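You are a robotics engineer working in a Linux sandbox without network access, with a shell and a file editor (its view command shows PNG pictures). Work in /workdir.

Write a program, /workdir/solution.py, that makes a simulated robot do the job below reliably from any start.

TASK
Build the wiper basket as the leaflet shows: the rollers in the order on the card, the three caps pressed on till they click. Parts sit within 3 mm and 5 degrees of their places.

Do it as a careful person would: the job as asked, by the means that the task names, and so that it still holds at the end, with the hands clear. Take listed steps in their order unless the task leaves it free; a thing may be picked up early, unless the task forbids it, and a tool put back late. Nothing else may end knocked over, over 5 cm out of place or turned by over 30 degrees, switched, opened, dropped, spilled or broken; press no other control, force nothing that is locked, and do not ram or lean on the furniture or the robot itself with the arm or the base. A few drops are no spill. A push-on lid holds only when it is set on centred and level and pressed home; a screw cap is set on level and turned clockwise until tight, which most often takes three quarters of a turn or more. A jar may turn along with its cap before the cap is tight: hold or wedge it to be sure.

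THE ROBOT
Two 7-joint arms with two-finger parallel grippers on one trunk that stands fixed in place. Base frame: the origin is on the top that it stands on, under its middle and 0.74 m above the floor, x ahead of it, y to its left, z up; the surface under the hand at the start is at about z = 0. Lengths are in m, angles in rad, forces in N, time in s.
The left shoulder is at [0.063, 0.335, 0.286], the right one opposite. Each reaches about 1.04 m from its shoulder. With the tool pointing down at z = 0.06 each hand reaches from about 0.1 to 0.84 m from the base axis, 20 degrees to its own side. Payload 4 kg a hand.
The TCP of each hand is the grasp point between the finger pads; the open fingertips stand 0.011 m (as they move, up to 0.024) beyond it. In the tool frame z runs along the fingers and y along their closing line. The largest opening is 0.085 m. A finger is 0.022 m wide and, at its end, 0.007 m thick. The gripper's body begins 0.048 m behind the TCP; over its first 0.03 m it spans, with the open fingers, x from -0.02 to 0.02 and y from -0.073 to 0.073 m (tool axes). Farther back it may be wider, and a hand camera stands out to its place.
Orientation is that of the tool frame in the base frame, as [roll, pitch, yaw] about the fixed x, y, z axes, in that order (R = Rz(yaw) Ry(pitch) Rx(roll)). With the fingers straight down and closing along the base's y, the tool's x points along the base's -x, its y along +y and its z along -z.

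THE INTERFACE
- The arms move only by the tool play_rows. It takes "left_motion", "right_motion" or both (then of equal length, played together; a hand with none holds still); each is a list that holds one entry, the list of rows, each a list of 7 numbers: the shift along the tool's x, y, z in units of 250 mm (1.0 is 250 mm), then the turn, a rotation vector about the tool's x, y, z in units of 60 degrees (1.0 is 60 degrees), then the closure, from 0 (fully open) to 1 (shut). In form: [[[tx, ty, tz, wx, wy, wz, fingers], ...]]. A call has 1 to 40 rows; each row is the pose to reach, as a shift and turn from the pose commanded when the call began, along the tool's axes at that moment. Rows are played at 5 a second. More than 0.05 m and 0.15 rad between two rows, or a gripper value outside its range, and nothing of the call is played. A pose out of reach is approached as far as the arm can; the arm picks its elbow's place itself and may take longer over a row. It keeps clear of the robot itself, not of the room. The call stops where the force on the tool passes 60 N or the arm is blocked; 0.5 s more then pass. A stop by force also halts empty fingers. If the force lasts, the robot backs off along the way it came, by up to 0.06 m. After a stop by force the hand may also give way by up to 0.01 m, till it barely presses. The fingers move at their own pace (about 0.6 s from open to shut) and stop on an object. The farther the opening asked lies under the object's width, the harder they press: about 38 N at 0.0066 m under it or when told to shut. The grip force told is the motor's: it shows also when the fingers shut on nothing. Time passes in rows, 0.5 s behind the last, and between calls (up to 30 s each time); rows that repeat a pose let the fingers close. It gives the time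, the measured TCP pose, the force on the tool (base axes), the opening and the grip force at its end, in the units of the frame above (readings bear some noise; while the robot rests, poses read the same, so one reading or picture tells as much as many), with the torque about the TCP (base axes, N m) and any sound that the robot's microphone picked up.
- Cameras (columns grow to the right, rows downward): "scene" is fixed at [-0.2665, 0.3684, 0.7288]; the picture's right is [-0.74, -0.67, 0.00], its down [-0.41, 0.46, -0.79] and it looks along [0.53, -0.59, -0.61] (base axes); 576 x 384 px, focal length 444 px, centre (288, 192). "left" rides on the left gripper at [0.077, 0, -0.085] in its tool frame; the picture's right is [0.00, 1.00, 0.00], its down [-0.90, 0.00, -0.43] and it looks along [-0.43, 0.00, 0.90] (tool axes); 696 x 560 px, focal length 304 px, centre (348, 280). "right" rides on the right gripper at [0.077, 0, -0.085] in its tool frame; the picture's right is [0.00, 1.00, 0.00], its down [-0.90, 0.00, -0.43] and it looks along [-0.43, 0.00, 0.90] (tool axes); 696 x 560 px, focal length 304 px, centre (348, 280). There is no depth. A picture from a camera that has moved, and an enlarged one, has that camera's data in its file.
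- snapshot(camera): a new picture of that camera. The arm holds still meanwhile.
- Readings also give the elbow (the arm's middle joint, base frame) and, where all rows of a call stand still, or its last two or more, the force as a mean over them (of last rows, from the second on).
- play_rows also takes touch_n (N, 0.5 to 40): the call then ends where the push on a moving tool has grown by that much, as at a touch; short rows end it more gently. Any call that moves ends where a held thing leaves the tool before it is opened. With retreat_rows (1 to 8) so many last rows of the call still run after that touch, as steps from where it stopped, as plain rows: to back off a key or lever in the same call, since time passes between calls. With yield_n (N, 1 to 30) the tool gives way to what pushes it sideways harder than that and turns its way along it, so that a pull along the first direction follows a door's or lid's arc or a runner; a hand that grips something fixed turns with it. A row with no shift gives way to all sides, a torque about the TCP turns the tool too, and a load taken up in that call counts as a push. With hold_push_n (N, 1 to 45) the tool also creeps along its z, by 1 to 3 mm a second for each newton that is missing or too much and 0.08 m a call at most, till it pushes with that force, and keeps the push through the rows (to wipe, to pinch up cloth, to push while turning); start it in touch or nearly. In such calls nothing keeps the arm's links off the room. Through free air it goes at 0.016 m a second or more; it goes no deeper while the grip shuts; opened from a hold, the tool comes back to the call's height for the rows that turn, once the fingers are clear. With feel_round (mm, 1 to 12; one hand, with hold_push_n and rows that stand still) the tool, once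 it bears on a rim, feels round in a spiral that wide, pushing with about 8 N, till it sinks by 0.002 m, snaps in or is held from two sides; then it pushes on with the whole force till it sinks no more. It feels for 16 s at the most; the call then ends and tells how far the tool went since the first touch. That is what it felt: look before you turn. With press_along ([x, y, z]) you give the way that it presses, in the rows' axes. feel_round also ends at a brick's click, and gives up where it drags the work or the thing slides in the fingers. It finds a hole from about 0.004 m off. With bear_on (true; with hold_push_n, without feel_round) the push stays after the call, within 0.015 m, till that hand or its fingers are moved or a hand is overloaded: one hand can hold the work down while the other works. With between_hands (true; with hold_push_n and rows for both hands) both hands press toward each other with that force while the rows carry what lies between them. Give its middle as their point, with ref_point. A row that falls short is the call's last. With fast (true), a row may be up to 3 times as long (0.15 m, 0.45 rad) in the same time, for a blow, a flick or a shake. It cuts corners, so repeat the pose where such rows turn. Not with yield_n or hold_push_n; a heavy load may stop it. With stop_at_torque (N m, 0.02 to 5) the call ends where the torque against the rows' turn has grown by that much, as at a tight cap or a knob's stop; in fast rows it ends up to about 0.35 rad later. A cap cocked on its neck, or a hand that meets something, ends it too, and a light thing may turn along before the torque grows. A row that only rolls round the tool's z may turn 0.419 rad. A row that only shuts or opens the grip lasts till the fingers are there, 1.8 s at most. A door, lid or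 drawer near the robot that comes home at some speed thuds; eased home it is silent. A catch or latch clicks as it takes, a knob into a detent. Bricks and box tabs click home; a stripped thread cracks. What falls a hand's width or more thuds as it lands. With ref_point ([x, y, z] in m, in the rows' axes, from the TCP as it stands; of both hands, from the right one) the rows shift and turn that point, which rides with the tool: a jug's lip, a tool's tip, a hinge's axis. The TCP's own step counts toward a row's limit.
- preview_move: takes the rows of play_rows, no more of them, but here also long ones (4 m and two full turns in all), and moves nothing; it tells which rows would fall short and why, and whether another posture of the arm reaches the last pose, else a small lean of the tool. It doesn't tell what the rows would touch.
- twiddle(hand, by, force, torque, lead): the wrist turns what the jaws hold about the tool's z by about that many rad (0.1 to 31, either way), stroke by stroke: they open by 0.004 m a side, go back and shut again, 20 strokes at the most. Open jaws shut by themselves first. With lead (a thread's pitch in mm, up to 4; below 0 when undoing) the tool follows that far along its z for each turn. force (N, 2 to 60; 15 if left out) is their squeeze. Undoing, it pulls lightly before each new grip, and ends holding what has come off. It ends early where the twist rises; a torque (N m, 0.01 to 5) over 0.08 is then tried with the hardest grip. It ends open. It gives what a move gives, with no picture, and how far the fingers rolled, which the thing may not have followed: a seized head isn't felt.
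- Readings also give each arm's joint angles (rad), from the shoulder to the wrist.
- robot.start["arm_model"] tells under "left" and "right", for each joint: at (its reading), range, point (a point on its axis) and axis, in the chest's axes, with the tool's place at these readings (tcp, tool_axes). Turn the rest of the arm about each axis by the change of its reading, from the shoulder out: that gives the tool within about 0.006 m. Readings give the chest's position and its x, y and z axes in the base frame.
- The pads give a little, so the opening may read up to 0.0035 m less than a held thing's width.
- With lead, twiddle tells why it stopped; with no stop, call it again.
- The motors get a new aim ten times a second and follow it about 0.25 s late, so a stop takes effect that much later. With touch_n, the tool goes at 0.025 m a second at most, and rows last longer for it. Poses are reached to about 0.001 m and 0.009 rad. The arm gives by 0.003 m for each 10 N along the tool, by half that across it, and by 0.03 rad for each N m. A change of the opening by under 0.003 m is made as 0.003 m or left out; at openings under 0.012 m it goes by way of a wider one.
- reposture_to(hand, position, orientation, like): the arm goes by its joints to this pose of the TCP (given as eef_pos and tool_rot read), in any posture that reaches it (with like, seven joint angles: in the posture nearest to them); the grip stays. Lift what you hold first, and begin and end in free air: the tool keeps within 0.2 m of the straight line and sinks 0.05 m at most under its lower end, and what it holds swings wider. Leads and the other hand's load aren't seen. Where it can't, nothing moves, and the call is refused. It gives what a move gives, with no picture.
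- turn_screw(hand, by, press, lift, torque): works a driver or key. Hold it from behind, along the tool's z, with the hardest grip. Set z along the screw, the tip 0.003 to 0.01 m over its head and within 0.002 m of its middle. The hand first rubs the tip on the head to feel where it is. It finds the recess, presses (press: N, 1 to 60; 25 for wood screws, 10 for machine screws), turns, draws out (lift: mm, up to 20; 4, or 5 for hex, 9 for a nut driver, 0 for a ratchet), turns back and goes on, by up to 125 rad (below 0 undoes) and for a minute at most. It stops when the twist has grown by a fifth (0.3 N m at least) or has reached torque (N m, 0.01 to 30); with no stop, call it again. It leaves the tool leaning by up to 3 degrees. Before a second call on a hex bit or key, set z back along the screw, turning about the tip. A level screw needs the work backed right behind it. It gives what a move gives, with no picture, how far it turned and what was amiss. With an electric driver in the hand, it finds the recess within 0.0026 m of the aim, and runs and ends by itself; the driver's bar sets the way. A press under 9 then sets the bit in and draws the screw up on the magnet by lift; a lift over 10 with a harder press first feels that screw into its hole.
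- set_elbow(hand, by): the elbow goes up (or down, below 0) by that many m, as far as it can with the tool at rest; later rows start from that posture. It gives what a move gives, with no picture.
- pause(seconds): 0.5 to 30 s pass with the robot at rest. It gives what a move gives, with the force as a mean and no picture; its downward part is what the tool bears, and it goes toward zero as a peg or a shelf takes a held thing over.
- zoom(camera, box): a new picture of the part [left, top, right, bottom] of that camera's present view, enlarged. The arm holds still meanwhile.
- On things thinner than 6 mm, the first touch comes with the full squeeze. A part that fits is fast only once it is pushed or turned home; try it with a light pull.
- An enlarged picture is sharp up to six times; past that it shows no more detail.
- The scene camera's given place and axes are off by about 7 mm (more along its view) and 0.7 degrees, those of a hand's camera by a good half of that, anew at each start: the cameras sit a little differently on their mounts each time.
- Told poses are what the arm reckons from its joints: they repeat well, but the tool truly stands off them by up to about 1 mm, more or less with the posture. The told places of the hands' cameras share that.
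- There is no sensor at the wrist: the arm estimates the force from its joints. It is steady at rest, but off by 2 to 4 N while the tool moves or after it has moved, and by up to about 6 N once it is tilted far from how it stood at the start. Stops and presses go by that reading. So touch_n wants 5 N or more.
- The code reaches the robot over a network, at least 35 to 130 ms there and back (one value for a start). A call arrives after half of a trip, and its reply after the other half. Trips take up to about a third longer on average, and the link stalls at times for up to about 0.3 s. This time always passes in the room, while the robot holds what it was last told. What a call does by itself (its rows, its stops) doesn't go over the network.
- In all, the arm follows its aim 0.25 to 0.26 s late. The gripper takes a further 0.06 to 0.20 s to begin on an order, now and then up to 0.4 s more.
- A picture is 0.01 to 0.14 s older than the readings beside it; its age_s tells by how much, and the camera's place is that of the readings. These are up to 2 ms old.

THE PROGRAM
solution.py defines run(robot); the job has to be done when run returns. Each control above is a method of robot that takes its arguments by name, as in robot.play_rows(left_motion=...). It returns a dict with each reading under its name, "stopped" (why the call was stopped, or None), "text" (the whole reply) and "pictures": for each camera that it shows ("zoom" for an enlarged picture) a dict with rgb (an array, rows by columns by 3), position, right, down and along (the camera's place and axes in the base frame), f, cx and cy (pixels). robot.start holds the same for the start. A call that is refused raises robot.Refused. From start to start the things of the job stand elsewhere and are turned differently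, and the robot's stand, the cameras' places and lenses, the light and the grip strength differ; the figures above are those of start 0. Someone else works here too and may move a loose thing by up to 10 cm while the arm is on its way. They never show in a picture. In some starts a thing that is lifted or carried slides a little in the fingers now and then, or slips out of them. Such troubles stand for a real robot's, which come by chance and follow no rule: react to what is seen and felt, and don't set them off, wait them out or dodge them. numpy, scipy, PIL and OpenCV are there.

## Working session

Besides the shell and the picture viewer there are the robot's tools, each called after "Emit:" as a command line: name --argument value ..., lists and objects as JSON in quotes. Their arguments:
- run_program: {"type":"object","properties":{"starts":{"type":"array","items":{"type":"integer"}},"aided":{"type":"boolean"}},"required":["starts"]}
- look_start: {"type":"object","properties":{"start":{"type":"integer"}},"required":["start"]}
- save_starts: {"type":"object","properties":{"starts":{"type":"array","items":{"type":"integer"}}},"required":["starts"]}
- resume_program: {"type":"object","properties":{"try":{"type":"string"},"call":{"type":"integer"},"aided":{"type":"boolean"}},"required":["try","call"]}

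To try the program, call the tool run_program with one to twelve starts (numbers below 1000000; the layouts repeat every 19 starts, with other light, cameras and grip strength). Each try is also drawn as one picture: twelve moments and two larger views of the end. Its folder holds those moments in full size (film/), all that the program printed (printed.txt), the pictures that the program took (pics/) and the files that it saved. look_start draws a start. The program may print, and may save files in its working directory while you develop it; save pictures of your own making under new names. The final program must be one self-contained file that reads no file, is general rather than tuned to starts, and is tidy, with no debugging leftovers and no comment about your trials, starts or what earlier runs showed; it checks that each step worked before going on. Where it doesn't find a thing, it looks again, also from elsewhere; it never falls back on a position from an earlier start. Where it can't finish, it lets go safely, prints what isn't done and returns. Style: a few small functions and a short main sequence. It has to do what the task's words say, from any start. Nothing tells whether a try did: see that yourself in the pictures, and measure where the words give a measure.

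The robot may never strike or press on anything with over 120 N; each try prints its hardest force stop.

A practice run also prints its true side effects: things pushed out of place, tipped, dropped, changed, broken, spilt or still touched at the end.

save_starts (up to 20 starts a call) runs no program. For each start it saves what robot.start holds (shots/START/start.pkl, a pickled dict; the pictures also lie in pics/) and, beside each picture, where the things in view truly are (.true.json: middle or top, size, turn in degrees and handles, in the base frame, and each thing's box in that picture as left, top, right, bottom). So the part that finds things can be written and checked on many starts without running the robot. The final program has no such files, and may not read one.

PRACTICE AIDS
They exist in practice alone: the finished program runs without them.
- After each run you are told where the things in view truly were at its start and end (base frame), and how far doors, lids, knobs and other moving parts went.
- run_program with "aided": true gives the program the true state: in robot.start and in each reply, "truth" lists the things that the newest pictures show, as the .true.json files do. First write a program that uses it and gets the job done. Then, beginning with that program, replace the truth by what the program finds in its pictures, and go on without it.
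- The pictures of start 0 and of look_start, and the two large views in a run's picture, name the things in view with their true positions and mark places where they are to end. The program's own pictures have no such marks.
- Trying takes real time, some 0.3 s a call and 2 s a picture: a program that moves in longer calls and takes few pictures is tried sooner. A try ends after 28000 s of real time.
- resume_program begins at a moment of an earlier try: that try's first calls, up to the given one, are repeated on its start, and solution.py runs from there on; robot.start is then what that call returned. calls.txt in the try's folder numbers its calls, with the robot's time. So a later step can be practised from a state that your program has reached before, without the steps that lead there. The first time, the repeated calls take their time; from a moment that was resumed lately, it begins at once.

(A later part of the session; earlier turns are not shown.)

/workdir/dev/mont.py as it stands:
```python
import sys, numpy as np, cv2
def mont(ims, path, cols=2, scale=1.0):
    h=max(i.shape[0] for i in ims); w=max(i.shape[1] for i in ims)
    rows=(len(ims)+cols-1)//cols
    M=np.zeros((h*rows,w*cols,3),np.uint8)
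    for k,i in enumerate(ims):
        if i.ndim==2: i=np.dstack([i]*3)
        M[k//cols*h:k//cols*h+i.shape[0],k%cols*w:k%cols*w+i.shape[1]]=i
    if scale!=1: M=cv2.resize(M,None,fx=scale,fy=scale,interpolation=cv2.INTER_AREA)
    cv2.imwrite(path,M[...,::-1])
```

Emit:
run_program --starts '[19,20,21,22,23,24,25,26,27,28]'

```text
start 19: the program ran to its end; ended at 66 s after 28 calls; force stops 0; side effects: none; picture: runs/006_start19/film.png
truly, at the start (base frame, m): short black roller middle [0.177, -0.286, 0.014], turned -90.0 degrees; long white roller middle [0.236, 0.189, 0.024], turned -121.0 degrees; long white roller middle [0.203, 0.143, 0.024], turned -121.0 degrees; short black roller middle [0.173, -0.342, 0.014], turned -90.0 degrees; long white roller middle [0.177, 0.091, 0.024], turned -121.0 degrees; short black roller middle [0.177, -0.401, 0.014], turned -90.0 degrees; long white roller middle [0.281, 0.16, 0.024], turned -121.0 degrees; short black roller middle [0.231, -0.287, 0.014], turned -90.0 degrees; short black roller middle [0.235, -0.346, 0.014], turned -90.0 degrees; long white roller middle [0.254, 0.108, 0.024], turned -121.0 degrees; long white roller middle [0.223, 0.062, 0.024], turned -121.0 degrees; short black roller middle [0.232, -0.401, 0.014], turned -90.0 degrees; middle ring middle [0.41, 0.065, 0.015], turned -90.0 degrees; drive spider middle [0.406, -0.201, 0.014], turned 1.0 degrees; blue retaining cap middle [0.186, -0.21, 0.009], turned -67.0 degrees; blue retaining cap middle [0.401, -0.501, 0.009], turned 0.0 degrees
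truly, at the end (base frame, m): short black roller middle [0.177, -0.286, 0.014], turned -90.0 degrees; long white roller middle [0.236, 0.189, 0.024], turned -121.0 degrees; long white roller middle [0.203, 0.143, 0.024], turned -121.0 degrees; short black roller middle [0.173, -0.342, 0.014], turned -90.0 degrees; long white roller middle [0.177, 0.091, 0.024], turned -121.0 degrees; short black roller middle [0.177, -0.401, 0.014], turned -90.0 degrees; long white roller middle [0.281, 0.16, 0.024], turned -121.0 degrees; short black roller middle [0.231, -0.287, 0.014], turned -90.0 degrees; short black roller middle [0.235, -0.346, 0.014], turned -90.0 degrees; long white roller middle [0.254, 0.108, 0.024], turned -121.0 degrees; long white roller middle [0.223, 0.062, 0.024], turned -121.0 degrees; short black roller middle [0.232, -0.401, 0.014], turned -90.0 degrees; middle ring middle [0.41, 0.065, 0.015], turned -90.0 degrees; drive spider middle [0.406, -0.201, 0.014], turned 1.0 degrees; blue retaining cap middle [0.186, -0.21, 0.009], turned -67.0 degrees; blue retaining cap middle [0.401, -0.501, 0.009], turned 0.0 degrees
real 185 in calls 185 pics 7

start 20: the program ran to its end; ended at 59 s after 27 calls; force stops 0; side effects: none; picture: runs/006_start20/film.png
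truly, at the start (base frame, m): short black roller middle [0.181, -0.26, 0.014], turned -80.0 degrees; long white roller middle [0.176, 0.236, 0.024], turned -72.0 degrees; long white roller middle [0.189, 0.182, 0.024], turned -72.0 degrees; short black roller middle [0.187, -0.316, 0.014], turned -80.0 degrees; long white roller middle [0.211, 0.127, 0.024], turned -72.0 degrees; short black roller middle [0.201, -0.373, 0.014], turned -80.0 degrees; long white roller middle [0.228, 0.252, 0.024], turned -72.0 degrees; short black roller middle [0.234, -0.252, 0.014], turned -80.0 degrees; short black roller middle [0.248, -0.309, 0.014], turned -80.0 degrees; long white roller middle [0.249, 0.197, 0.024], turned -72.0 degrees; long white roller middle [0.263, 0.143, 0.024], turned -72.0 degrees; short black roller middle [0.255, -0.364, 0.014], turned -80.0 degrees; middle ring middle [0.398, 0.172, 0.015], turned -86.0 degrees; drive spider middle [0.406, -0.258, 0.014], turned -84.0 degrees; blue retaining cap middle [0.151, -0.124, 0.009], turned 89.0 degrees; blue retaining cap middle [0.422, -0.14, 0.009], turned 74.0 degrees
truly, at the end (base frame, m): short black roller middle [0.181, -0.26, 0.014], turned -80.0 degrees; long white roller middle [0.176, 0.236, 0.024], turned -72.0 degrees; long white roller middle [0.189, 0.182, 0.024], turned -72.0 degrees; short black roller middle [0.187, -0.316, 0.014], turned -80.0 degrees; long white roller middle [0.211, 0.127, 0.024], turned -72.0 degrees; short black roller middle [0.201, -0.373, 0.014], turned -80.0 degrees; long white roller middle [0.228, 0.252, 0.024], turned -72.0 degrees; short black roller middle [0.234, -0.252, 0.014], turned -80.0 degrees; short black roller middle [0.248, -0.309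, 0.014], turned -80.0 degrees; long white roller middle [0.249, 0.197, 0.024], turned -72.0 degrees; long white roller middle [0.263, 0.143, 0.024], turned -72.0 degrees; short black roller middle [0.255, -0.364, 0.014], turned -80.0 degrees; middle ring middle [0.398, 0.172, 0.015], turned -86.0 degrees; drive spider middle [0.406, -0.258, 0.014], turned -84.0 degrees; blue retaining cap middle [0.151, -0.124, 0.009], turned 89.0 degrees; blue retaining cap middle [0.422, -0.14, 0.009], turned 74.0 degrees
real 189 in calls 189 pics 7

start 21: the program ran to its end; ended at 66 s after 27 calls; force stops 0; side effects: none; picture: runs/006_start21/film.png
truly, at the start (base frame, m): short black roller middle [0.17, 0.239, 0.014], turned -95.0 degrees; long white roller middle [0.18, 0.651, 0.024], turned -83.0 degrees; long white roller middle [0.183, 0.595, 0.024], turned -83.0 degrees; short black roller middle [0.161, 0.183, 0.014], turned -95.0 degrees; long white roller middle [0.194, 0.537, 0.024], turned -83.0 degrees; short black roller middle [0.16, 0.124, 0.014], turned -95.0 degrees; long white roller middle [0.234, 0.657, 0.024], turned -83.0 degrees; short black roller middle [0.224, 0.232, 0.014], turned -95.0 degrees; short black roller middle [0.222, 0.174, 0.014], turned -95.0 degrees; long white roller middle [0.244, 0.599, 0.024], turned -83.0 degrees; long white roller middle [0.248, 0.543, 0.024], turned -83.0 degrees; short black roller middle [0.214, 0.118, 0.014], turned -95.0 degrees; middle ring middle [0.372, 0.585, 0.015], turned -81.0 degrees; drive spider middle [0.39, 0.152, 0.014], turned -77.0 degrees; blue retaining cap middle [0.335, 0.037, 0.009], turned 24.0 degrees; blue retaining cap middle [0.284, -0.025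, 0.009], turned -110.0 degrees
truly, at the end (base frame, m): short black roller middle [0.17, 0.239, 0.014], turned -95.0 degrees; long white roller middle [0.18, 0.651, 0.024], turned -83.0 degrees; long white roller middle [0.183, 0.595, 0.024], turned -83.0 degrees; short black roller middle [0.161, 0.183, 0.014], turned -95.0 degrees; long white roller middle [0.194, 0.537, 0.024], turned -83.0 degrees; short black roller middle [0.16, 0.124, 0.014], turned -95.0 degrees; long white roller middle [0.234, 0.657, 0.024], turned -83.0 degrees; short black roller middle [0.224, 0.232, 0.014], turned -95.0 degrees; short black roller middle [0.222, 0.174, 0.014], turned -95.0 degrees; long white roller middle [0.244, 0.599, 0.024], turned -83.0 degrees; long white roller middle [0.248, 0.543, 0.024], turned -83.0 degrees; short black roller middle [0.214, 0.118, 0.014], turned -95.0 degrees; middle ring middle [0.372, 0.585, 0.015], turned -81.0 degrees; drive spider middle [0.39, 0.152, 0.014], turned -77.0 degrees; blue retaining cap middle [0.335, 0.037, 0.009], turned 24.0 degrees; blue retaining cap middle [0.284, -0.025, 0.009], turned -110.0 degrees
real 203 in calls 203 pics 7

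start 22: the program ran to its end; ended at 65 s after 28 calls; force stops 0; side effects: none; picture: runs/006_start22/film.png
truly, at the start (base frame, m): short black roller middle [0.237, -0.305, 0.014], turned -90.0 degrees; long white roller middle [0.154, 0.162, 0.024], turned -85.0 degrees; long white roller middle [0.155, 0.106, 0.024], turned -85.0 degrees; short black roller middle [0.233, -0.361, 0.014], turned -90.0 degrees; long white roller middle [0.164, 0.048, 0.024], turned -85.0 degrees; short black roller middle [0.237, -0.42, 0.014], turned -90.0 degrees; long white roller middle [0.208, 0.165, 0.024], turned -85.0 degrees; short black roller middle [0.291, -0.306, 0.014], turned -90.0 degrees; short black roller middle [0.294, -0.365, 0.014], turned -90.0 degrees; long white roller middle [0.217, 0.107, 0.024], turned -85.0 degrees; long white roller middle [0.218, 0.051, 0.024], turned -85.0 degrees; short black roller middle [0.291, -0.421, 0.014], turned -90.0 degrees; middle ring middle [0.381, 0.062, 0.015], turned -59.0 degrees; drive spider middle [0.411, -0.293, 0.014], turned -82.0 degrees; blue retaining cap middle [0.166, -0.135, 0.009], turned -79.0 degrees; blue retaining cap middle [0.44, -0.205, 0.009], turned 59.0 degrees
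truly, at the end (base frame, m): short black roller middle [0.237, -0.305, 0.014], turned -90.0 degrees; long white roller middle [0.154, 0.162, 0.024], turned -85.0 degrees; long white roller middle [0.155, 0.106, 0.024], turned -85.0 degrees; short black roller middle [0.233, -0.361, 0.014], turned -90.0 degrees; long white roller middle [0.164, 0.048, 0.024], turned -85.0 degrees; short black roller middle [0.237, -0.42, 0.014], turned -90.0 degrees; long white roller middle [0.208, 0.165, 0.024], turned -85.0 degrees; short black roller middle [0.291, -0.306, 0.014], turned -90.0 degrees; short black roller middle [0.294, -0.365, 0.014], turned -90.0 degrees; long white roller middle [0.217, 0.107, 0.024], turned -85.0 degrees; long white roller middle [0.218, 0.051, 0.024], turned -85.0 degrees; short black roller middle [0.291, -0.421, 0.014], turned -90.0 degrees; middle ring middle [0.381, 0.062, 0.015], turned -59.0 degrees; drive spider middle [0.411, -0.293, 0.014], turned -82.0 degrees; blue retaining cap middle [0.166, -0.135, 0.009], turned -79.0 degrees; blue retaining cap middle [0.44, -0.205, 0.009], turned 59.0 degrees
real 195 in calls 194 pics 7

start 23: the program ran to its end; ended at 67 s after 27 calls; force stops 0; side effects: none; picture: runs/006_start23/film.png
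truly, at the start (base frame, m): short black roller middle [0.229, -0.292, 0.014], turned -91.0 degrees; long white roller middle [0.179, 0.149, 0.024], turned -85.0 degrees; long white roller middle [0.179, 0.093, 0.024], turned -85.0 degrees; short black roller middle [0.224, -0.348, 0.014], turned -91.0 degrees; long white roller middle [0.188, 0.034, 0.024], turned -85.0 degrees; short black roller middle [0.227, -0.407, 0.014], turned -91.0 degrees; long white roller middle [0.233, 0.152, 0.024], turned -85.0 degrees; short black roller middle [0.283, -0.295, 0.014], turned -91.0 degrees; short black roller middle [0.286, -0.353, 0.014], turned -91.0 degrees; long white roller middle [0.241, 0.094, 0.024], turned -85.0 degrees; long white roller middle [0.243, 0.038, 0.024], turned -85.0 degrees; short black roller middle [0.281, -0.409, 0.014], turned -91.0 degrees; middle ring middle [0.383, 0.096, 0.015], turned -94.0 degrees; drive spider middle [0.395, -0.294, 0.014], turned -84.0 degrees; blue retaining cap middle [0.356, -0.523, 0.009], turned -32.0 degrees; blue retaining cap middle [0.521, -0.514, 0.009], turned -106.0 degrees
truly, at the end (base frame, m): short black roller middle [0.229, -0.292, 0.014], turned -91.0 degrees; long white roller middle [0.179, 0.149, 0.024], turned -85.0 degrees; long white roller middle [0.179, 0.093, 0.024], turned -85.0 degrees; short black roller middle [0.224, -0.348, 0.014], turned -91.0 degrees; long white roller middle [0.188, 0.034, 0.024], turned -85.0 degrees; short black roller middle [0.227, -0.407, 0.014], turned -91.0 degrees; long white roller middle [0.233, 0.152, 0.024], turned -85.0 degrees; short black roller middle [0.283, -0.295, 0.014], turned -91.0 degrees; short black roller middle [0.286, -0.353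, 0.014], turned -91.0 degrees; long white roller middle [0.241, 0.094, 0.024], turned -85.0 degrees; long white roller middle [0.243, 0.038, 0.024], turned -85.0 degrees; short black roller middle [0.281, -0.409, 0.014], turned -91.0 degrees; middle ring middle [0.383, 0.096, 0.015], turned -94.0 degrees; drive spider middle [0.395, -0.294, 0.014], turned -84.0 degrees; blue retaining cap middle [0.126, -0.37, 0.009], turned 97.0 degrees; blue retaining cap middle [0.356, -0.523, 0.009], turned -32.0 degrees
real 199 in calls 199 pics 7

start 24: the program ran to its end; ended at 66 s after 27 calls; force stops 0; side effects: none; picture: runs/006_start24/film.png
truly, at the start (base frame, m): short black roller middle [0.168, 0.078, 0.014], turned -85.0 degrees; long white roller middle [0.277, 0.56, 0.024], turned -98.0 degrees; long white roller middle [0.265, 0.505, 0.024], turned -98.0 degrees; short black roller middle [0.168, 0.022, 0.014], turned -85.0 degrees; long white roller middle [0.261, 0.446, 0.024], turned -98.0 degrees; short black roller middle [0.177, -0.037, 0.014], turned -85.0 degrees; long white roller middle [0.33, 0.551, 0.024], turned -98.0 degrees; short black roller middle [0.222, 0.081, 0.014], turned -85.0 degrees; short black roller middle [0.23, 0.023, 0.014], turned -85.0 degrees; long white roller middle [0.326, 0.493, 0.024], turned -98.0 degrees; long white roller middle [0.315, 0.438, 0.024], turned -98.0 degrees; short black roller middle [0.232, -0.033, 0.014], turned -85.0 degrees; middle ring middle [0.45, 0.446, 0.015], turned -86.0 degrees; drive spider middle [0.385, -0.006, 0.014], turned -75.0 degrees; blue retaining cap middle [0.431, -0.108, 0.009], turned 89.0 degrees; blue retaining cap middle [0.468, -0.078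, 0.009], turned -94.0 degrees
truly, at the end (base frame, m): short black roller middle [0.168, 0.078, 0.014], turned -85.0 degrees; long white roller middle [0.277, 0.56, 0.024], turned -98.0 degrees; long white roller middle [0.265, 0.505, 0.024], turned -98.0 degrees; short black roller middle [0.168, 0.022, 0.014], turned -85.0 degrees; long white roller middle [0.261, 0.446, 0.024], turned -98.0 degrees; short black roller middle [0.177, -0.037, 0.014], turned -85.0 degrees; long white roller middle [0.33, 0.551, 0.024], turned -98.0 degrees; short black roller middle [0.222, 0.081, 0.014], turned -85.0 degrees; short black roller middle [0.23, 0.023, 0.014], turned -85.0 degrees; long white roller middle [0.326, 0.493, 0.024], turned -98.0 degrees; short black roller middle [0.232, -0.033, 0.014], turned -85.0 degrees; middle ring middle [0.45, 0.446, 0.015], turned -86.0 degrees; drive spider middle [0.385, -0.006, 0.014], turned -75.0 degrees; blue retaining cap middle [0.431, -0.108, 0.009], turned 89.0 degrees; blue retaining cap middle [0.468, -0.078, 0.009], turned -94.0 degrees; blue retaining cap middle [0.422, -0.161, 0.009], turned 67.0 degrees
real 200 in calls 199 pics 7

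start 25: the program ran to its end; ended at 65 s after 27 calls; force stops 0; side effects: none; picture: runs/006_start25/film.png
truly, at the start (base frame, m): short black roller middle [0.117, 0.151, 0.014], turned -50.0 degrees; long white roller middle [0.235, 0.5, 0.024], turned -93.0 degrees; long white roller middle [0.229, 0.444, 0.024], turned -93.0 degrees; short black roller middle [0.149, 0.105, 0.014], turned -50.0 degrees; long white roller middle [0.23, 0.385, 0.024], turned -93.0 degrees; short black roller middle [0.19, 0.063, 0.014], turned -50.0 degrees; long white roller middle [0.289, 0.496, 0.024], turned -93.0 degrees; short black roller middle [0.159, 0.185, 0.014], turned -50.0 degrees; short black roller middle [0.199, 0.142, 0.014], turned -50.0 degrees; long white roller middle [0.29, 0.437, 0.024], turned -93.0 degrees; long white roller middle [0.284, 0.382, 0.024], turned -93.0 degrees; short black roller middle [0.233, 0.097, 0.014], turned -50.0 degrees; middle ring middle [0.417, 0.43, 0.015], turned -104.0 degrees; drive spider middle [0.369, -0.006, 0.014], turned -77.0 degrees; blue retaining cap middle [0.455, 0.244, 0.009], turned -109.0 degrees; blue retaining cap middle [0.275, -0.191, 0.009], turned -143.0 degrees
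truly, at the end (base frame, m): short black roller middle [0.117, 0.151, 0.014], turned -50.0 degrees; long white roller middle [0.235, 0.5, 0.024], turned -93.0 degrees; long white roller middle [0.229, 0.444, 0.024], turned -93.0 degrees; short black roller middle [0.149, 0.105, 0.014], turned -50.0 degrees; long white roller middle [0.23, 0.385, 0.024], turned -93.0 degrees; short black roller middle [0.19, 0.063, 0.014], turned -50.0 degrees; long white roller middle [0.289, 0.496, 0.024], turned -93.0 degrees; short black roller middle [0.159, 0.185, 0.014], turned -50.0 degrees; short black roller middle [0.199, 0.142, 0.014], turned -50.0 degrees; long white roller middle [0.29, 0.437, 0.024], turned -93.0 degrees; long white roller middle [0.284, 0.382, 0.024], turned -93.0 degrees; short black roller middle [0.233, 0.097, 0.014], turned -50.0 degrees; middle ring middle [0.417, 0.43, 0.015], turned -104.0 degrees; drive spider middle [0.369, -0.006, 0.014], turned -77.0 degrees; blue retaining cap middle [0.455, 0.244, 0.009], turned -109.0 degrees; blue retaining cap middle [0.275, -0.191, 0.009], turned -143.0 degrees
real 199 in calls 199 pics 7

start 26: the program ran to its end; ended at 70 s after 28 calls; force stops 0; side effects: none; picture: runs/006_start26/film.png
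truly, at the start (base frame, m): short black roller middle [0.231, -0.287, 0.014], turned -90.0 degrees; long white roller middle [0.226, 0.17, 0.024], turned -119.0 degrees; long white roller middle [0.196, 0.123, 0.024], turned -119.0 degrees; short black roller middle [0.227, -0.343, 0.014], turned -90.0 degrees; long white roller middle [0.171, 0.07, 0.024], turned -119.0 degrees; short black roller middle [0.231, -0.402, 0.014], turned -90.0 degrees; long white roller middle [0.273, 0.143, 0.024], turned -119.0 degrees; short black roller middle [0.285, -0.288, 0.014], turned -90.0 degrees; short black roller middle [0.289, -0.347, 0.014], turned -90.0 degrees; long white roller middle [0.248, 0.09, 0.024], turned -119.0 degrees; long white roller middle [0.218, 0.043, 0.024], turned -119.0 degrees; short black roller middle [0.285, -0.403, 0.014], turned -90.0 degrees; middle ring middle [0.405, 0.097, 0.015], turned -92.0 degrees; drive spider middle [0.399, -0.273, 0.014], turned -83.0 degrees; blue retaining cap middle [0.192, -0.13, 0.009], turned -120.0 degrees; blue retaining cap middle [0.323, -0.569, 0.009], turned -44.0 degrees
truly, at the end (base frame, m): short black roller middle [0.231, -0.287, 0.014], turned -90.0 degrees; long white roller middle [0.226, 0.17, 0.024], turned -119.0 degrees; long white roller middle [0.196, 0.123, 0.024], turned -119.0 degrees; short black roller middle [0.227, -0.343, 0.014], turned -90.0 degrees; long white roller middle [0.171, 0.07, 0.024], turned -119.0 degrees; short black roller middle [0.231, -0.402, 0.014], turned -90.0 degrees; long white roller middle [0.273, 0.143, 0.024], turned -119.0 degrees; short black roller middle [0.285, -0.288, 0.014], turned -90.0 degrees; short black roller middle [0.289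, -0.347, 0.014], turned -90.0 degrees; long white roller middle [0.248, 0.09, 0.024], turned -119.0 degrees; long white roller middle [0.218, 0.043, 0.024], turned -119.0 degrees; short black roller middle [0.285, -0.403, 0.014], turned -90.0 degrees; middle ring middle [0.405, 0.097, 0.015], turned -92.0 degrees; drive spider middle [0.399, -0.273, 0.014], turned -83.0 degrees; blue retaining cap middle [0.192, -0.13, 0.009], turned -120.0 degrees; blue retaining cap middle [0.323, -0.569, 0.009], turned -44.0 degrees
real 190 in calls 190 pics 7

start 27: the program ran to its end; ended at 58 s after 24 calls; force stops 0; side effects: none; picture: runs/006_start27/film.png
truly, at the start (base frame, m): short black roller middle [0.236, 0.28, 0.014], turned -92.0 degrees; long white roller middle [0.143, 0.75, 0.024], turned -69.0 degrees; long white roller middle [0.159, 0.696, 0.024], turned -69.0 degrees; short black roller middle [0.23, 0.224, 0.014], turned -92.0 degrees; long white roller middle [0.184, 0.643, 0.024], turned -69.0 degrees; short black roller middle [0.232, 0.165, 0.014], turned -92.0 degrees; long white roller middle [0.194, 0.768, 0.024], turned -69.0 degrees; short black roller middle [0.29, 0.277, 0.014], turned -92.0 degrees; short black roller middle [0.291, 0.218, 0.014], turned -92.0 degrees; long white roller middle [0.218, 0.715, 0.024], turned -69.0 degrees; long white roller middle [0.236, 0.662, 0.024], turned -69.0 degrees; short black roller middle [0.287, 0.162, 0.014], turned -92.0 degrees; middle ring middle [0.393, 0.701, 0.015], turned -96.0 degrees; drive spider middle [0.409, 0.313, 0.014], turned -87.0 degrees; blue retaining cap middle [0.385, 0.078, 0.009], turned -139.0 degrees; blue retaining cap middle [0.072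, 0.174, 0.009], turned 139.0 degrees
truly, at the end (base frame, m): short black roller middle [0.236, 0.28, 0.014], turned -92.0 degrees; long white roller middle [0.143, 0.75, 0.024], turned -69.0 degrees; long white roller middle [0.159, 0.696, 0.024], turned -69.0 degrees; short black roller middle [0.23, 0.224, 0.014], turned -92.0 degrees; long white roller middle [0.184, 0.643, 0.024], turned -69.0 degrees; short black roller middle [0.232, 0.165, 0.014], turned -92.0 degrees; long white roller middle [0.194, 0.768, 0.024], turned -69.0 degrees; short black roller middle [0.29, 0.277, 0.014], turned -92.0 degrees; short black roller middle [0.291, 0.218, 0.014], turned -92.0 degrees; long white roller middle [0.218, 0.715, 0.024], turned -69.0 degrees; long white roller middle [0.236, 0.662, 0.024], turned -69.0 degrees; short black roller middle [0.287, 0.162, 0.014], turned -92.0 degrees; middle ring middle [0.393, 0.701, 0.015], turned -96.0 degrees; drive spider middle [0.409, 0.313, 0.014], turned -87.0 degrees; blue retaining cap middle [0.385, 0.078, 0.009], turned -139.0 degrees; blue retaining cap middle [0.072, 0.174, 0.009], turned 139.0 degrees
real 181 in calls 181 pics 7

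start 28: the program ran to its end; ended at 66 s after 28 calls; force stops 0; side effects: none; picture: runs/006_start28/film.png
truly, at the start (base frame, m): short black roller middle [0.25, -0.19, 0.014], turned -116.0 degrees; long white roller middle [0.198, 0.135, 0.024], turned -111.0 degrees; long white roller middle [0.173, 0.084, 0.024], turned -111.0 degrees; short black roller middle [0.222, -0.239, 0.014], turned -116.0 degrees; long white roller middle [0.156, 0.028, 0.024], turned -111.0 degrees; short black roller middle [0.2, -0.293, 0.014], turned -116.0 degrees; long white roller middle [0.248, 0.114, 0.024], turned -111.0 degrees; short black roller middle [0.298, -0.215, 0.014], turned -116.0 degrees; short black roller middle [0.276, -0.269, 0.014], turned -116.0 degrees; long white roller middle [0.23, 0.058, 0.024], turned -111.0 degrees; long white roller middle [0.206, 0.007, 0.024], turned -111.0 degrees; short black roller middle [0.249, -0.318, 0.014], turned -116.0 degrees; middle ring middle [0.429, 0.133, 0.015], turned -54.0 degrees; drive spider middle [0.424, -0.246, 0.014], turned 78.0 degrees; blue retaining cap middle [0.314, -0.486, 0.009], turned -140.0 degrees; blue retaining cap middle [0.427, -0.437, 0.009], turned 140.0 degrees
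truly, at the end (base frame, m): short black roller middle [0.25, -0.19, 0.014], turned -116.0 degrees; long white roller middle [0.198, 0.135, 0.024], turned -111.0 degrees; long white roller middle [0.173, 0.084, 0.024], turned -111.0 degrees; short black roller middle [0.222, -0.239, 0.014], turned -116.0 degrees; long white roller middle [0.156, 0.028, 0.024], turned -111.0 degrees; short black roller middle [0.2, -0.293, 0.014], turned -116.0 degrees; long white roller middle [0.248, 0.114, 0.024], turned -111.0 degrees; short black roller middle [0.298, -0.215, 0.014], turned -116.0 degrees; short black roller middle [0.276, -0.269, 0.014], turned -116.0 degrees; long white roller middle [0.23, 0.058, 0.024], turned -111.0 degrees; long white roller middle [0.206, 0.007, 0.024], turned -111.0 degrees; short black roller middle [0.249, -0.318, 0.014], turned -116.0 degrees; middle ring middle [0.429, 0.133, 0.015], turned -54.0 degrees; drive spider middle [0.424, -0.246, 0.014], turned 78.0 degrees; blue retaining cap middle [0.314, -0.486, 0.009], turned -140.0 degrees; blue retaining cap middle [0.427, -0.437, 0.009], turned 140.0 degrees
real 207 in calls 207 pics 7
```

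```bash
cd /workdir/dev; ls . src; cat > util.py <<'E'
import pickle, glob, cv2, numpy as np
from mont import mont
def load(path):
    log = pickle.load(open(path + '/log.pkl', 'rb'))
    for name, kw, r, t in log:
        if isinstance(r, dict) and r.get('pictures'):
            for p in r['pictures'].values():
                p['rgb'] = cv2.imdecode(np.frombuffer(p['rgb'], np.uint8), cv2.IMREAD_COLOR)
    return log
E
python3 -c "
from util import *
ims=[]
for s in (23,27):
    log=load(f'../runs/006_start{s}')
    P=[p['rgb'] for n,k,r,t in log[1:] if n=='snapshot' for p in r['pictures'].values()]
    ims+=[P[2],P[4],P[5]] if s==23 else [P[1],P[2],P[0]]
mont(ims,'../v/a.png',3,.85)
print([(n,round(t,1),r.get('t') if isinstance(r,dict) else r) for n,k,r,t in log])
"
```

```text
.:
cal0_left.pkl
e1.py
e2.py
e3.py
e4.py
kin0.py
lib0.py
mont.py
src
t.py
vis0.py
wrap.py

src:
a_head.py
c_view.py
d_arm.py
[('start', 0, 0.0), ('reposture_to', 8.6, 3.6), ('reposture_to', 8.3, 7.1), ('snapshot', 2.2, None), ('reposture_to', 11.9, 11.7), ('reposture_to', 11.9, 16.1), ('snapshot', 2.9, None), ('reposture_to', 9.6, 19.6), ('reposture_to', 10.5, 22.9), ('snapshot', 3.2, None), ('reposture_to', 8.2, 25.6), ('snapshot', 2.0, None), ('reposture_to', 11.2, 29.8), ('reposture_to', 11.8, 33.8), ('reposture_to', 7.3, 36.5), ('reposture_to', 8.0, 39.2), ('snapshot', 3.4, None), ('reposture_to', 10.5, 42.7), ('reposture_to', 10.7, 46.0), ('snapshot', 1.9, None), ('reposture_to', 7.1, 48.7), ('snapshot', 2.8, None), ('reposture_to', 8.9, 51.9), ('reposture_to', 8.1, 54.8), ('reposture_to', 9.9, 57.7)]
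```

View /workdir/v/a.png

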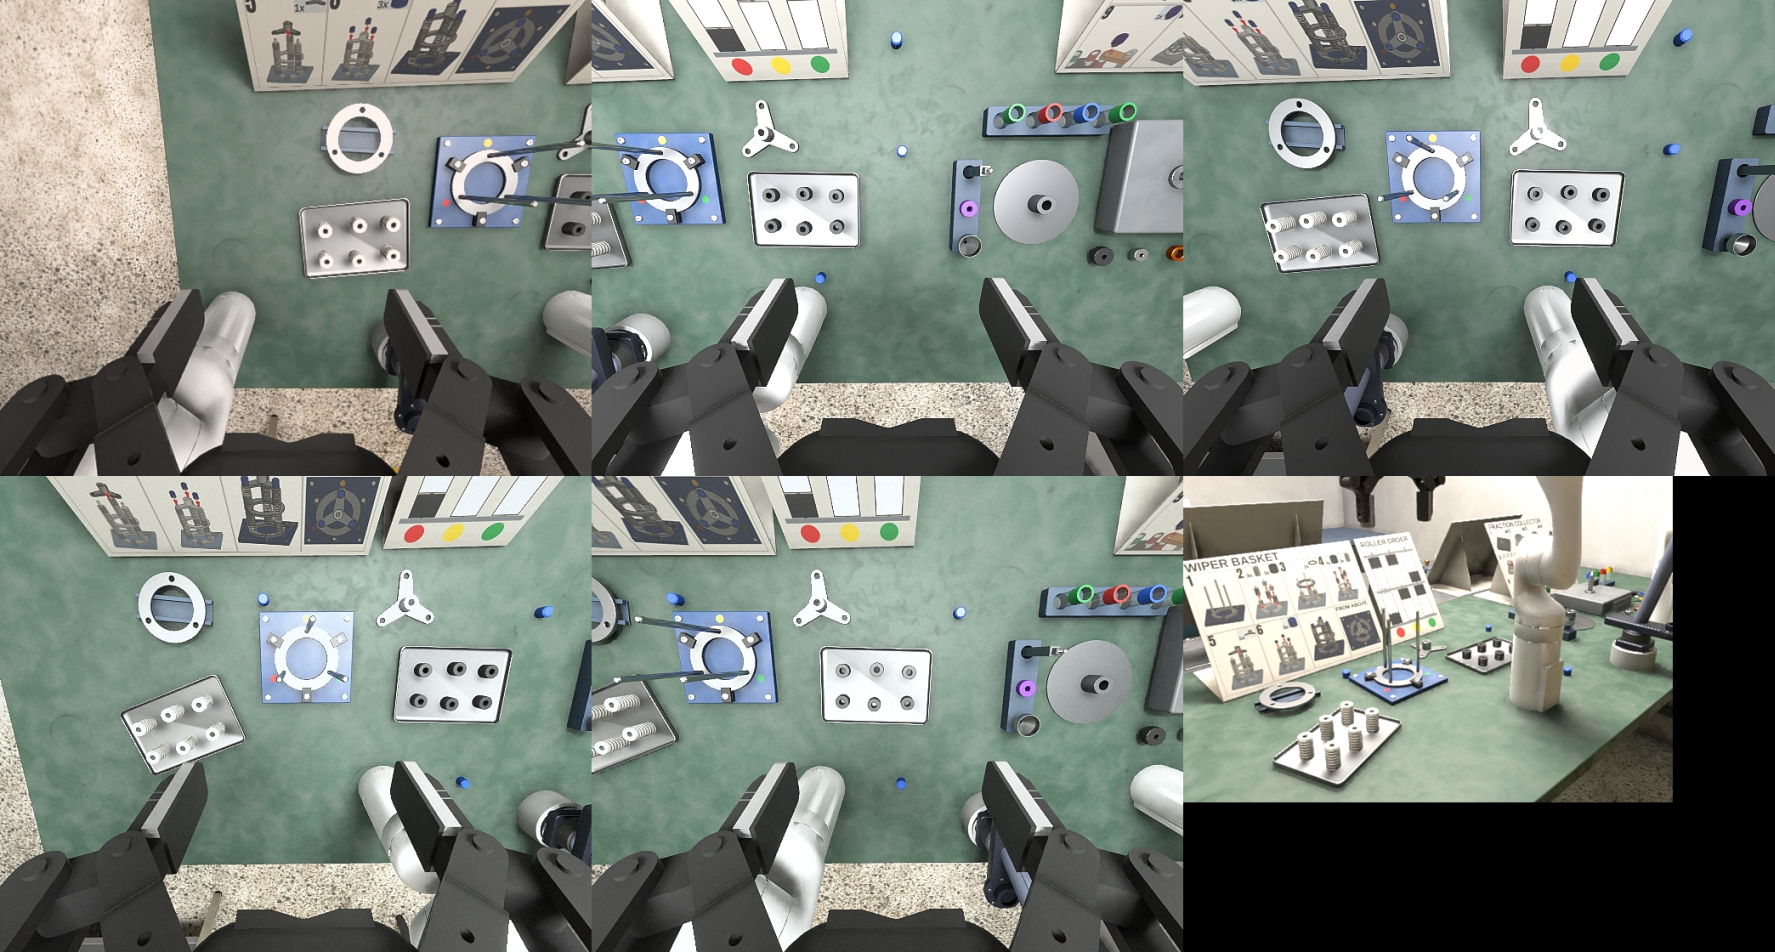

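```bash
cd /workdir/dev && ls -la . src && cat src/a_head.py src/c_view.py
```

```text
.:
total 60
drwxr-xr-x 3 agent agent 4096 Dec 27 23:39 .
drwxr-xr-x 8 agent agent 4096 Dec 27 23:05 ..
-rw-r--r-- 1 agent agent  196 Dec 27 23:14 cal0_left.pkl
-rw-r--r-- 1 agent agent 1187 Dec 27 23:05 e1.py
-rw-r--r-- 1 agent agent 2143 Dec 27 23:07 e2.py
-rw-r--r-- 1 agent agent 2135 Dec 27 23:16 e3.py
-rw-r--r-- 1 agent agent  542 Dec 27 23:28 e4.py
-rw-r--r-- 1 agent agent 2540 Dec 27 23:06 kin0.py
-rw-r--r-- 1 agent agent 3045 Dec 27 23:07 lib0.py
-rw-r--r-- 1 agent agent  476 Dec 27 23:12 mont.py
drwxr-xr-x 2 agent agent 4096 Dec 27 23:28 src
-rw-r--r-- 1 agent agent  549 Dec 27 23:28 t.py
-rw-r--r-- 1 agent agent  367 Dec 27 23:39 util.py
-rw-r--r-- 1 agent agent 1104 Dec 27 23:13 vis0.py
-rw-r--r-- 1 agent agent 1540 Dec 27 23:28 wrap.py

src:
total 28
drwxr-xr-x 2 agent agent 4096 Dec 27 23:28 .
drwxr-xr-x 3 agent agent 4096 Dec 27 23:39 ..
-rw-r--r-- 1 agent agent 4188 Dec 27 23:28 a_head.py
-rw-r--r-- 1 agent agent 3707 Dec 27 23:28 c_view.py
-rw-r--r-- 1 agent agent 7476 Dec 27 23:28 d_arm.py
"""Builds the wiper basket: lower rollers, middle ring, upper rollers, spider, caps.

Poses are 4 x 4 matrices in the base frame. A part's own frame lies in the middle of its foot, z up.
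"""
from dataclasses import dataclass
from functools import cached_property

import cv2
import numpy as np
from numpy import pi, radians
from numpy.linalg import inv, norm
from scipy.optimize import least_squares
from scipy.spatial.transform import Rotation

ROD_CIRCLE, ROD_TOP, FIRST_SEAT = 0.045, 0.1645, 0.020
THIRDS = radians([0, 120, 240])
LEAN = radians(40)       # at this lean of the hand its camera looks straight down on the pinch
PINCH = 0.012            # from the TCP to the spot of the pads that holds a part
FULL_OPENING = 0.0853
TRAVEL_HEIGHT = 0.26     # a held part clears the rods when the TCP is this high
CARD_LEAN = radians(30)


class Trouble(Exception):
    """A step did not work out."""


# ---------------------------------------------------------------- geometry

def pose(position=(0, 0, 0), rotvec=(0, 0, 0)):
    """One pose or a stack of them."""
    position, turn = np.asarray(position, float), Rotation.from_rotvec(rotvec).as_matrix()
    T = np.zeros(np.broadcast_shapes(position.shape[:-1], turn.shape[:-2]) + (4, 4))
    T[..., :3, :3], T[..., :3, 3], T[..., 3, 3] = turn, position, 1
    return T


def spun(yaw, position=(0, 0, 0)):
    return pose(position, np.multiply.outer(yaw, [0, 0, 1.0]))


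def raised(T, height):
    return pose([0, 0, height]) @ T


def place(T):
    return T[..., :3, 3]


def yaw_of(T):
    return np.arctan2(T[..., 1, 0], T[..., 0, 0])


def rotvec_of(T):
    return Rotation.from_matrix(T[..., :3, :3]).as_rotvec()


def carry(T, points):
    return points @ np.swapaxes(T[..., :3, :3], -1, -2) + T[..., None, :3, 3]


def polar(radius, angle, z=0.0):
    return np.stack(np.broadcast_arrays(radius * np.cos(angle), radius * np.sin(angle), z), -1)


def leaning(lean):
    """The tool with its pinch at the origin and its fingers leaning toward +x, camera uppermost."""
    return pose(rotvec=[0, -lean, 0]) @ pose(rotvec=[pi, 0, 0]) @ pose([0, 0, -PINCH])


def circle(radius, z, centre=(0, 0, 0), count=32):
    """A piece of outline: pairs of points that lie close together on an edge."""
    angle = np.linspace(0, 2 * pi, count, endpoint=False)
    return np.stack([polar(radius, angle, z), polar(radius, angle + 0.01, z)], 1) + centre


def line(a, b, count=12):
    share = np.linspace(0, 1, count)[:, None, None] + [[0], [0.01]]
    return a + share * np.subtract(b, a)


def threefold(*pieces):
    return np.concatenate([carry(spun(angle), np.concatenate(pieces)) for angle in THIRDS])


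def hand_blocks(opening):
    """The hand as convex blocks in the tool frame, each given by two rectangles (x0, x1, y0, y1, z)."""
    y, tip = opening / 2, 0.0245 - 1.85 * opening ** 2
    finger = [[(-.011, .011, y, y + .007, tip), (-.011, .011, y, y + .017, tip - .036)],
              [(-.015, .015, y, y + .024, tip - .036), (-.02, .02, .006, .064 + .1 * y, -.07)]]
    other = [[(x0, x1, -y0, -y1, z) for x0, x1, y0, y1, z in block] for block in finger]
    body = [[(-.018, .018, -.03, .03, -.048), (-.038, .038, -.045, .045, -.1)],
            [(-.056, -.03, -.02, .02, -.08), (-.056, -.03, -.02, .02, -.122)],
            [(-.04, .04, -.04, .04, -.1), (-.047, .047, -.047, .047, -.35)],
            [(.064, .1, -.016, .016, -.086), (.04, .104, -.016, .016, -.122)],
            [(.04, .095, -.048, .048, -.138), (.04, .095, -.048, .048, -.165)]]
    return np.array([[[[(r[i], r[j], r[4]) for i in (0, 1)] for j in (2, 3)] for r in block]
                     for block in finger + other + body])


def hand_points(opening, spacing=0.009):
    """Points spread over the faces of the hand's blocks."""
    points = []
    for block in hand_blocks(opening):
        shares = [np.linspace(0, 1, min(12, 2 + int(norm(np.diff(block, axis=k), axis=-1).max() / spacing)))
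                  for k in range(3)]
        grid = np.einsum('ai,bj,ck,ijkd->abcd', *[np.c_[1 - s, s] for s in shares], block)
        grid[1:-1, 1:-1, 1:-1] = np.nan
        points.append(grid[np.isfinite(grid[..., 0])])
    return np.concatenate(points)


# ---------------------------------------------------------------- pictures

def edge_field(rgb, blur=0.7):
    """Per pixel the edge's strength (0 to 1) times the cosine and sine of twice its normal's angle."""
    smooth = cv2.GaussianBlur(rgb, (0, 0), blur)
    gx, gy = cv2.Scharr(smooth, -1, 1, 0) / 32, cv2.Scharr(smooth, -1, 0, 1) / 32
    field = np.dstack([(gx * gx - gy * gy).mean(2), (2 * gx * gy).mean(2)])
    size = np.sqrt(norm(field, axis=2, keepdims=True)) + 1e-3
    return field / (size * (size + 8))


def sample(image, pixels):
    flat = pixels.reshape(-1, pixels.shape[-2], 2).astype(np.float32)
    return cv2.remap(image, flat, None, cv2.INTER_LINEAR).reshape(pixels.shape[:-1] + image.shape[2:])


class View:
    """A picture together with the pose of its camera."""

    def __init__(self, picture, correction=np.eye(4)):
        self.rgb = picture['rgb'].astype(np.float32)
        self.told = pose(picture['position'])
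        self.told[:3, :3] = np.array([picture[axis] for axis in ('right', 'down', 'along')]).T
        self.camera = self.told @ correction
        self.f, self.centre = picture['f'], np.array([picture['cx'], picture['cy']]) - 0.5
        self.clear = np.ones(self.rgb.shape[:2], np.float32)

    def project(self, points):
        local = (points - place(self.camera)) @ self.camera[:3, :3]
        return self.f * local[..., :2] / np.maximum(local[..., 2:], 1e-3) + self.centre

    def at_height(self, pixels, z):
        rays = np.c_[(pixels - self.centre) / self.f, np.ones(len(pixels))] @ self.camera[:3, :3].T
        return place(self.camera) + rays * (z - self.camera[2, 3]) / np.minimum(rays[:, 2:], -1e-3)

    def hide(self, corners):
        """Marks what a convex body covers."""
        hull = cv2.convexHull(self.project(corners.reshape(-1, 3)).round().astype(np.int32))
        cv2.fillConvexPoly(self.clear, hull, 0)

    def shows(self, points):
        return sample(self.clear, self.project(points))

    def colours(self, points):
        return sample(self.rgb, self.project(points))

    @cached_property
    def edges(self):
        return edge_field(self.rgb)

    def match(self, outline, poses):
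        """How well the unhidden outline lies on the picture's edges (-1 to 1), for each pose."""
        pixels, ahead = (self.project(carry(poses, outline[:, k])) for k in (0, 1))
        dx, dy = np.moveaxis(ahead - pixels, -1, 0)
        edge, weight = sample(self.edges, pixels), sample(self.clear, pixels)
        agreement = (edge[..., 0] * (dy * dy - dx * dx) - edge[..., 1] * 2 * dx * dy) / (dx * dx + dy * dy + 1e-18)
        return (agreement * weight).sum(-1) / np.maximum(weight.sum(-1), 0.35 * len(outline))

    def fit(self, outline, guess, shift, depth=0.0, yaw=0.0, tilt=0.0, rounds=18):
        """The best pose near the guess, and its match. The arguments tell how unsure the guess is."""
        middle = carry(guess, outline[:, 0]).mean(0)
        ray = middle - place(self.camera)
        axes = np.array([[shift, 0, 0], [0, shift, 0], depth * ray / norm(ray)])

        def moved(x):
            return pose(middle + x[..., :3] @ axes, x[..., 3:] * [tilt, tilt, yaw]) @ pose(-middle) @ guess

        random, mean, root = np.random.default_rng(0), np.zeros(6), np.eye(6)
        for _ in range(rounds):
            trials = mean + random.normal(size=(300, 6)) @ root
            merit = self.match(outline, moved(trials)) - 0.002 * (trials ** 2).sum(1)
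            best = trials[np.argsort(merit)[-30:]]
            root = np.linalg.cholesky((best - mean).T @ (best - mean) / len(best) + 1e-9 * np.eye(6)).T
            mean = best.mean(0)
        return moved(mean), float(self.match(outline, moved(mean)))
```

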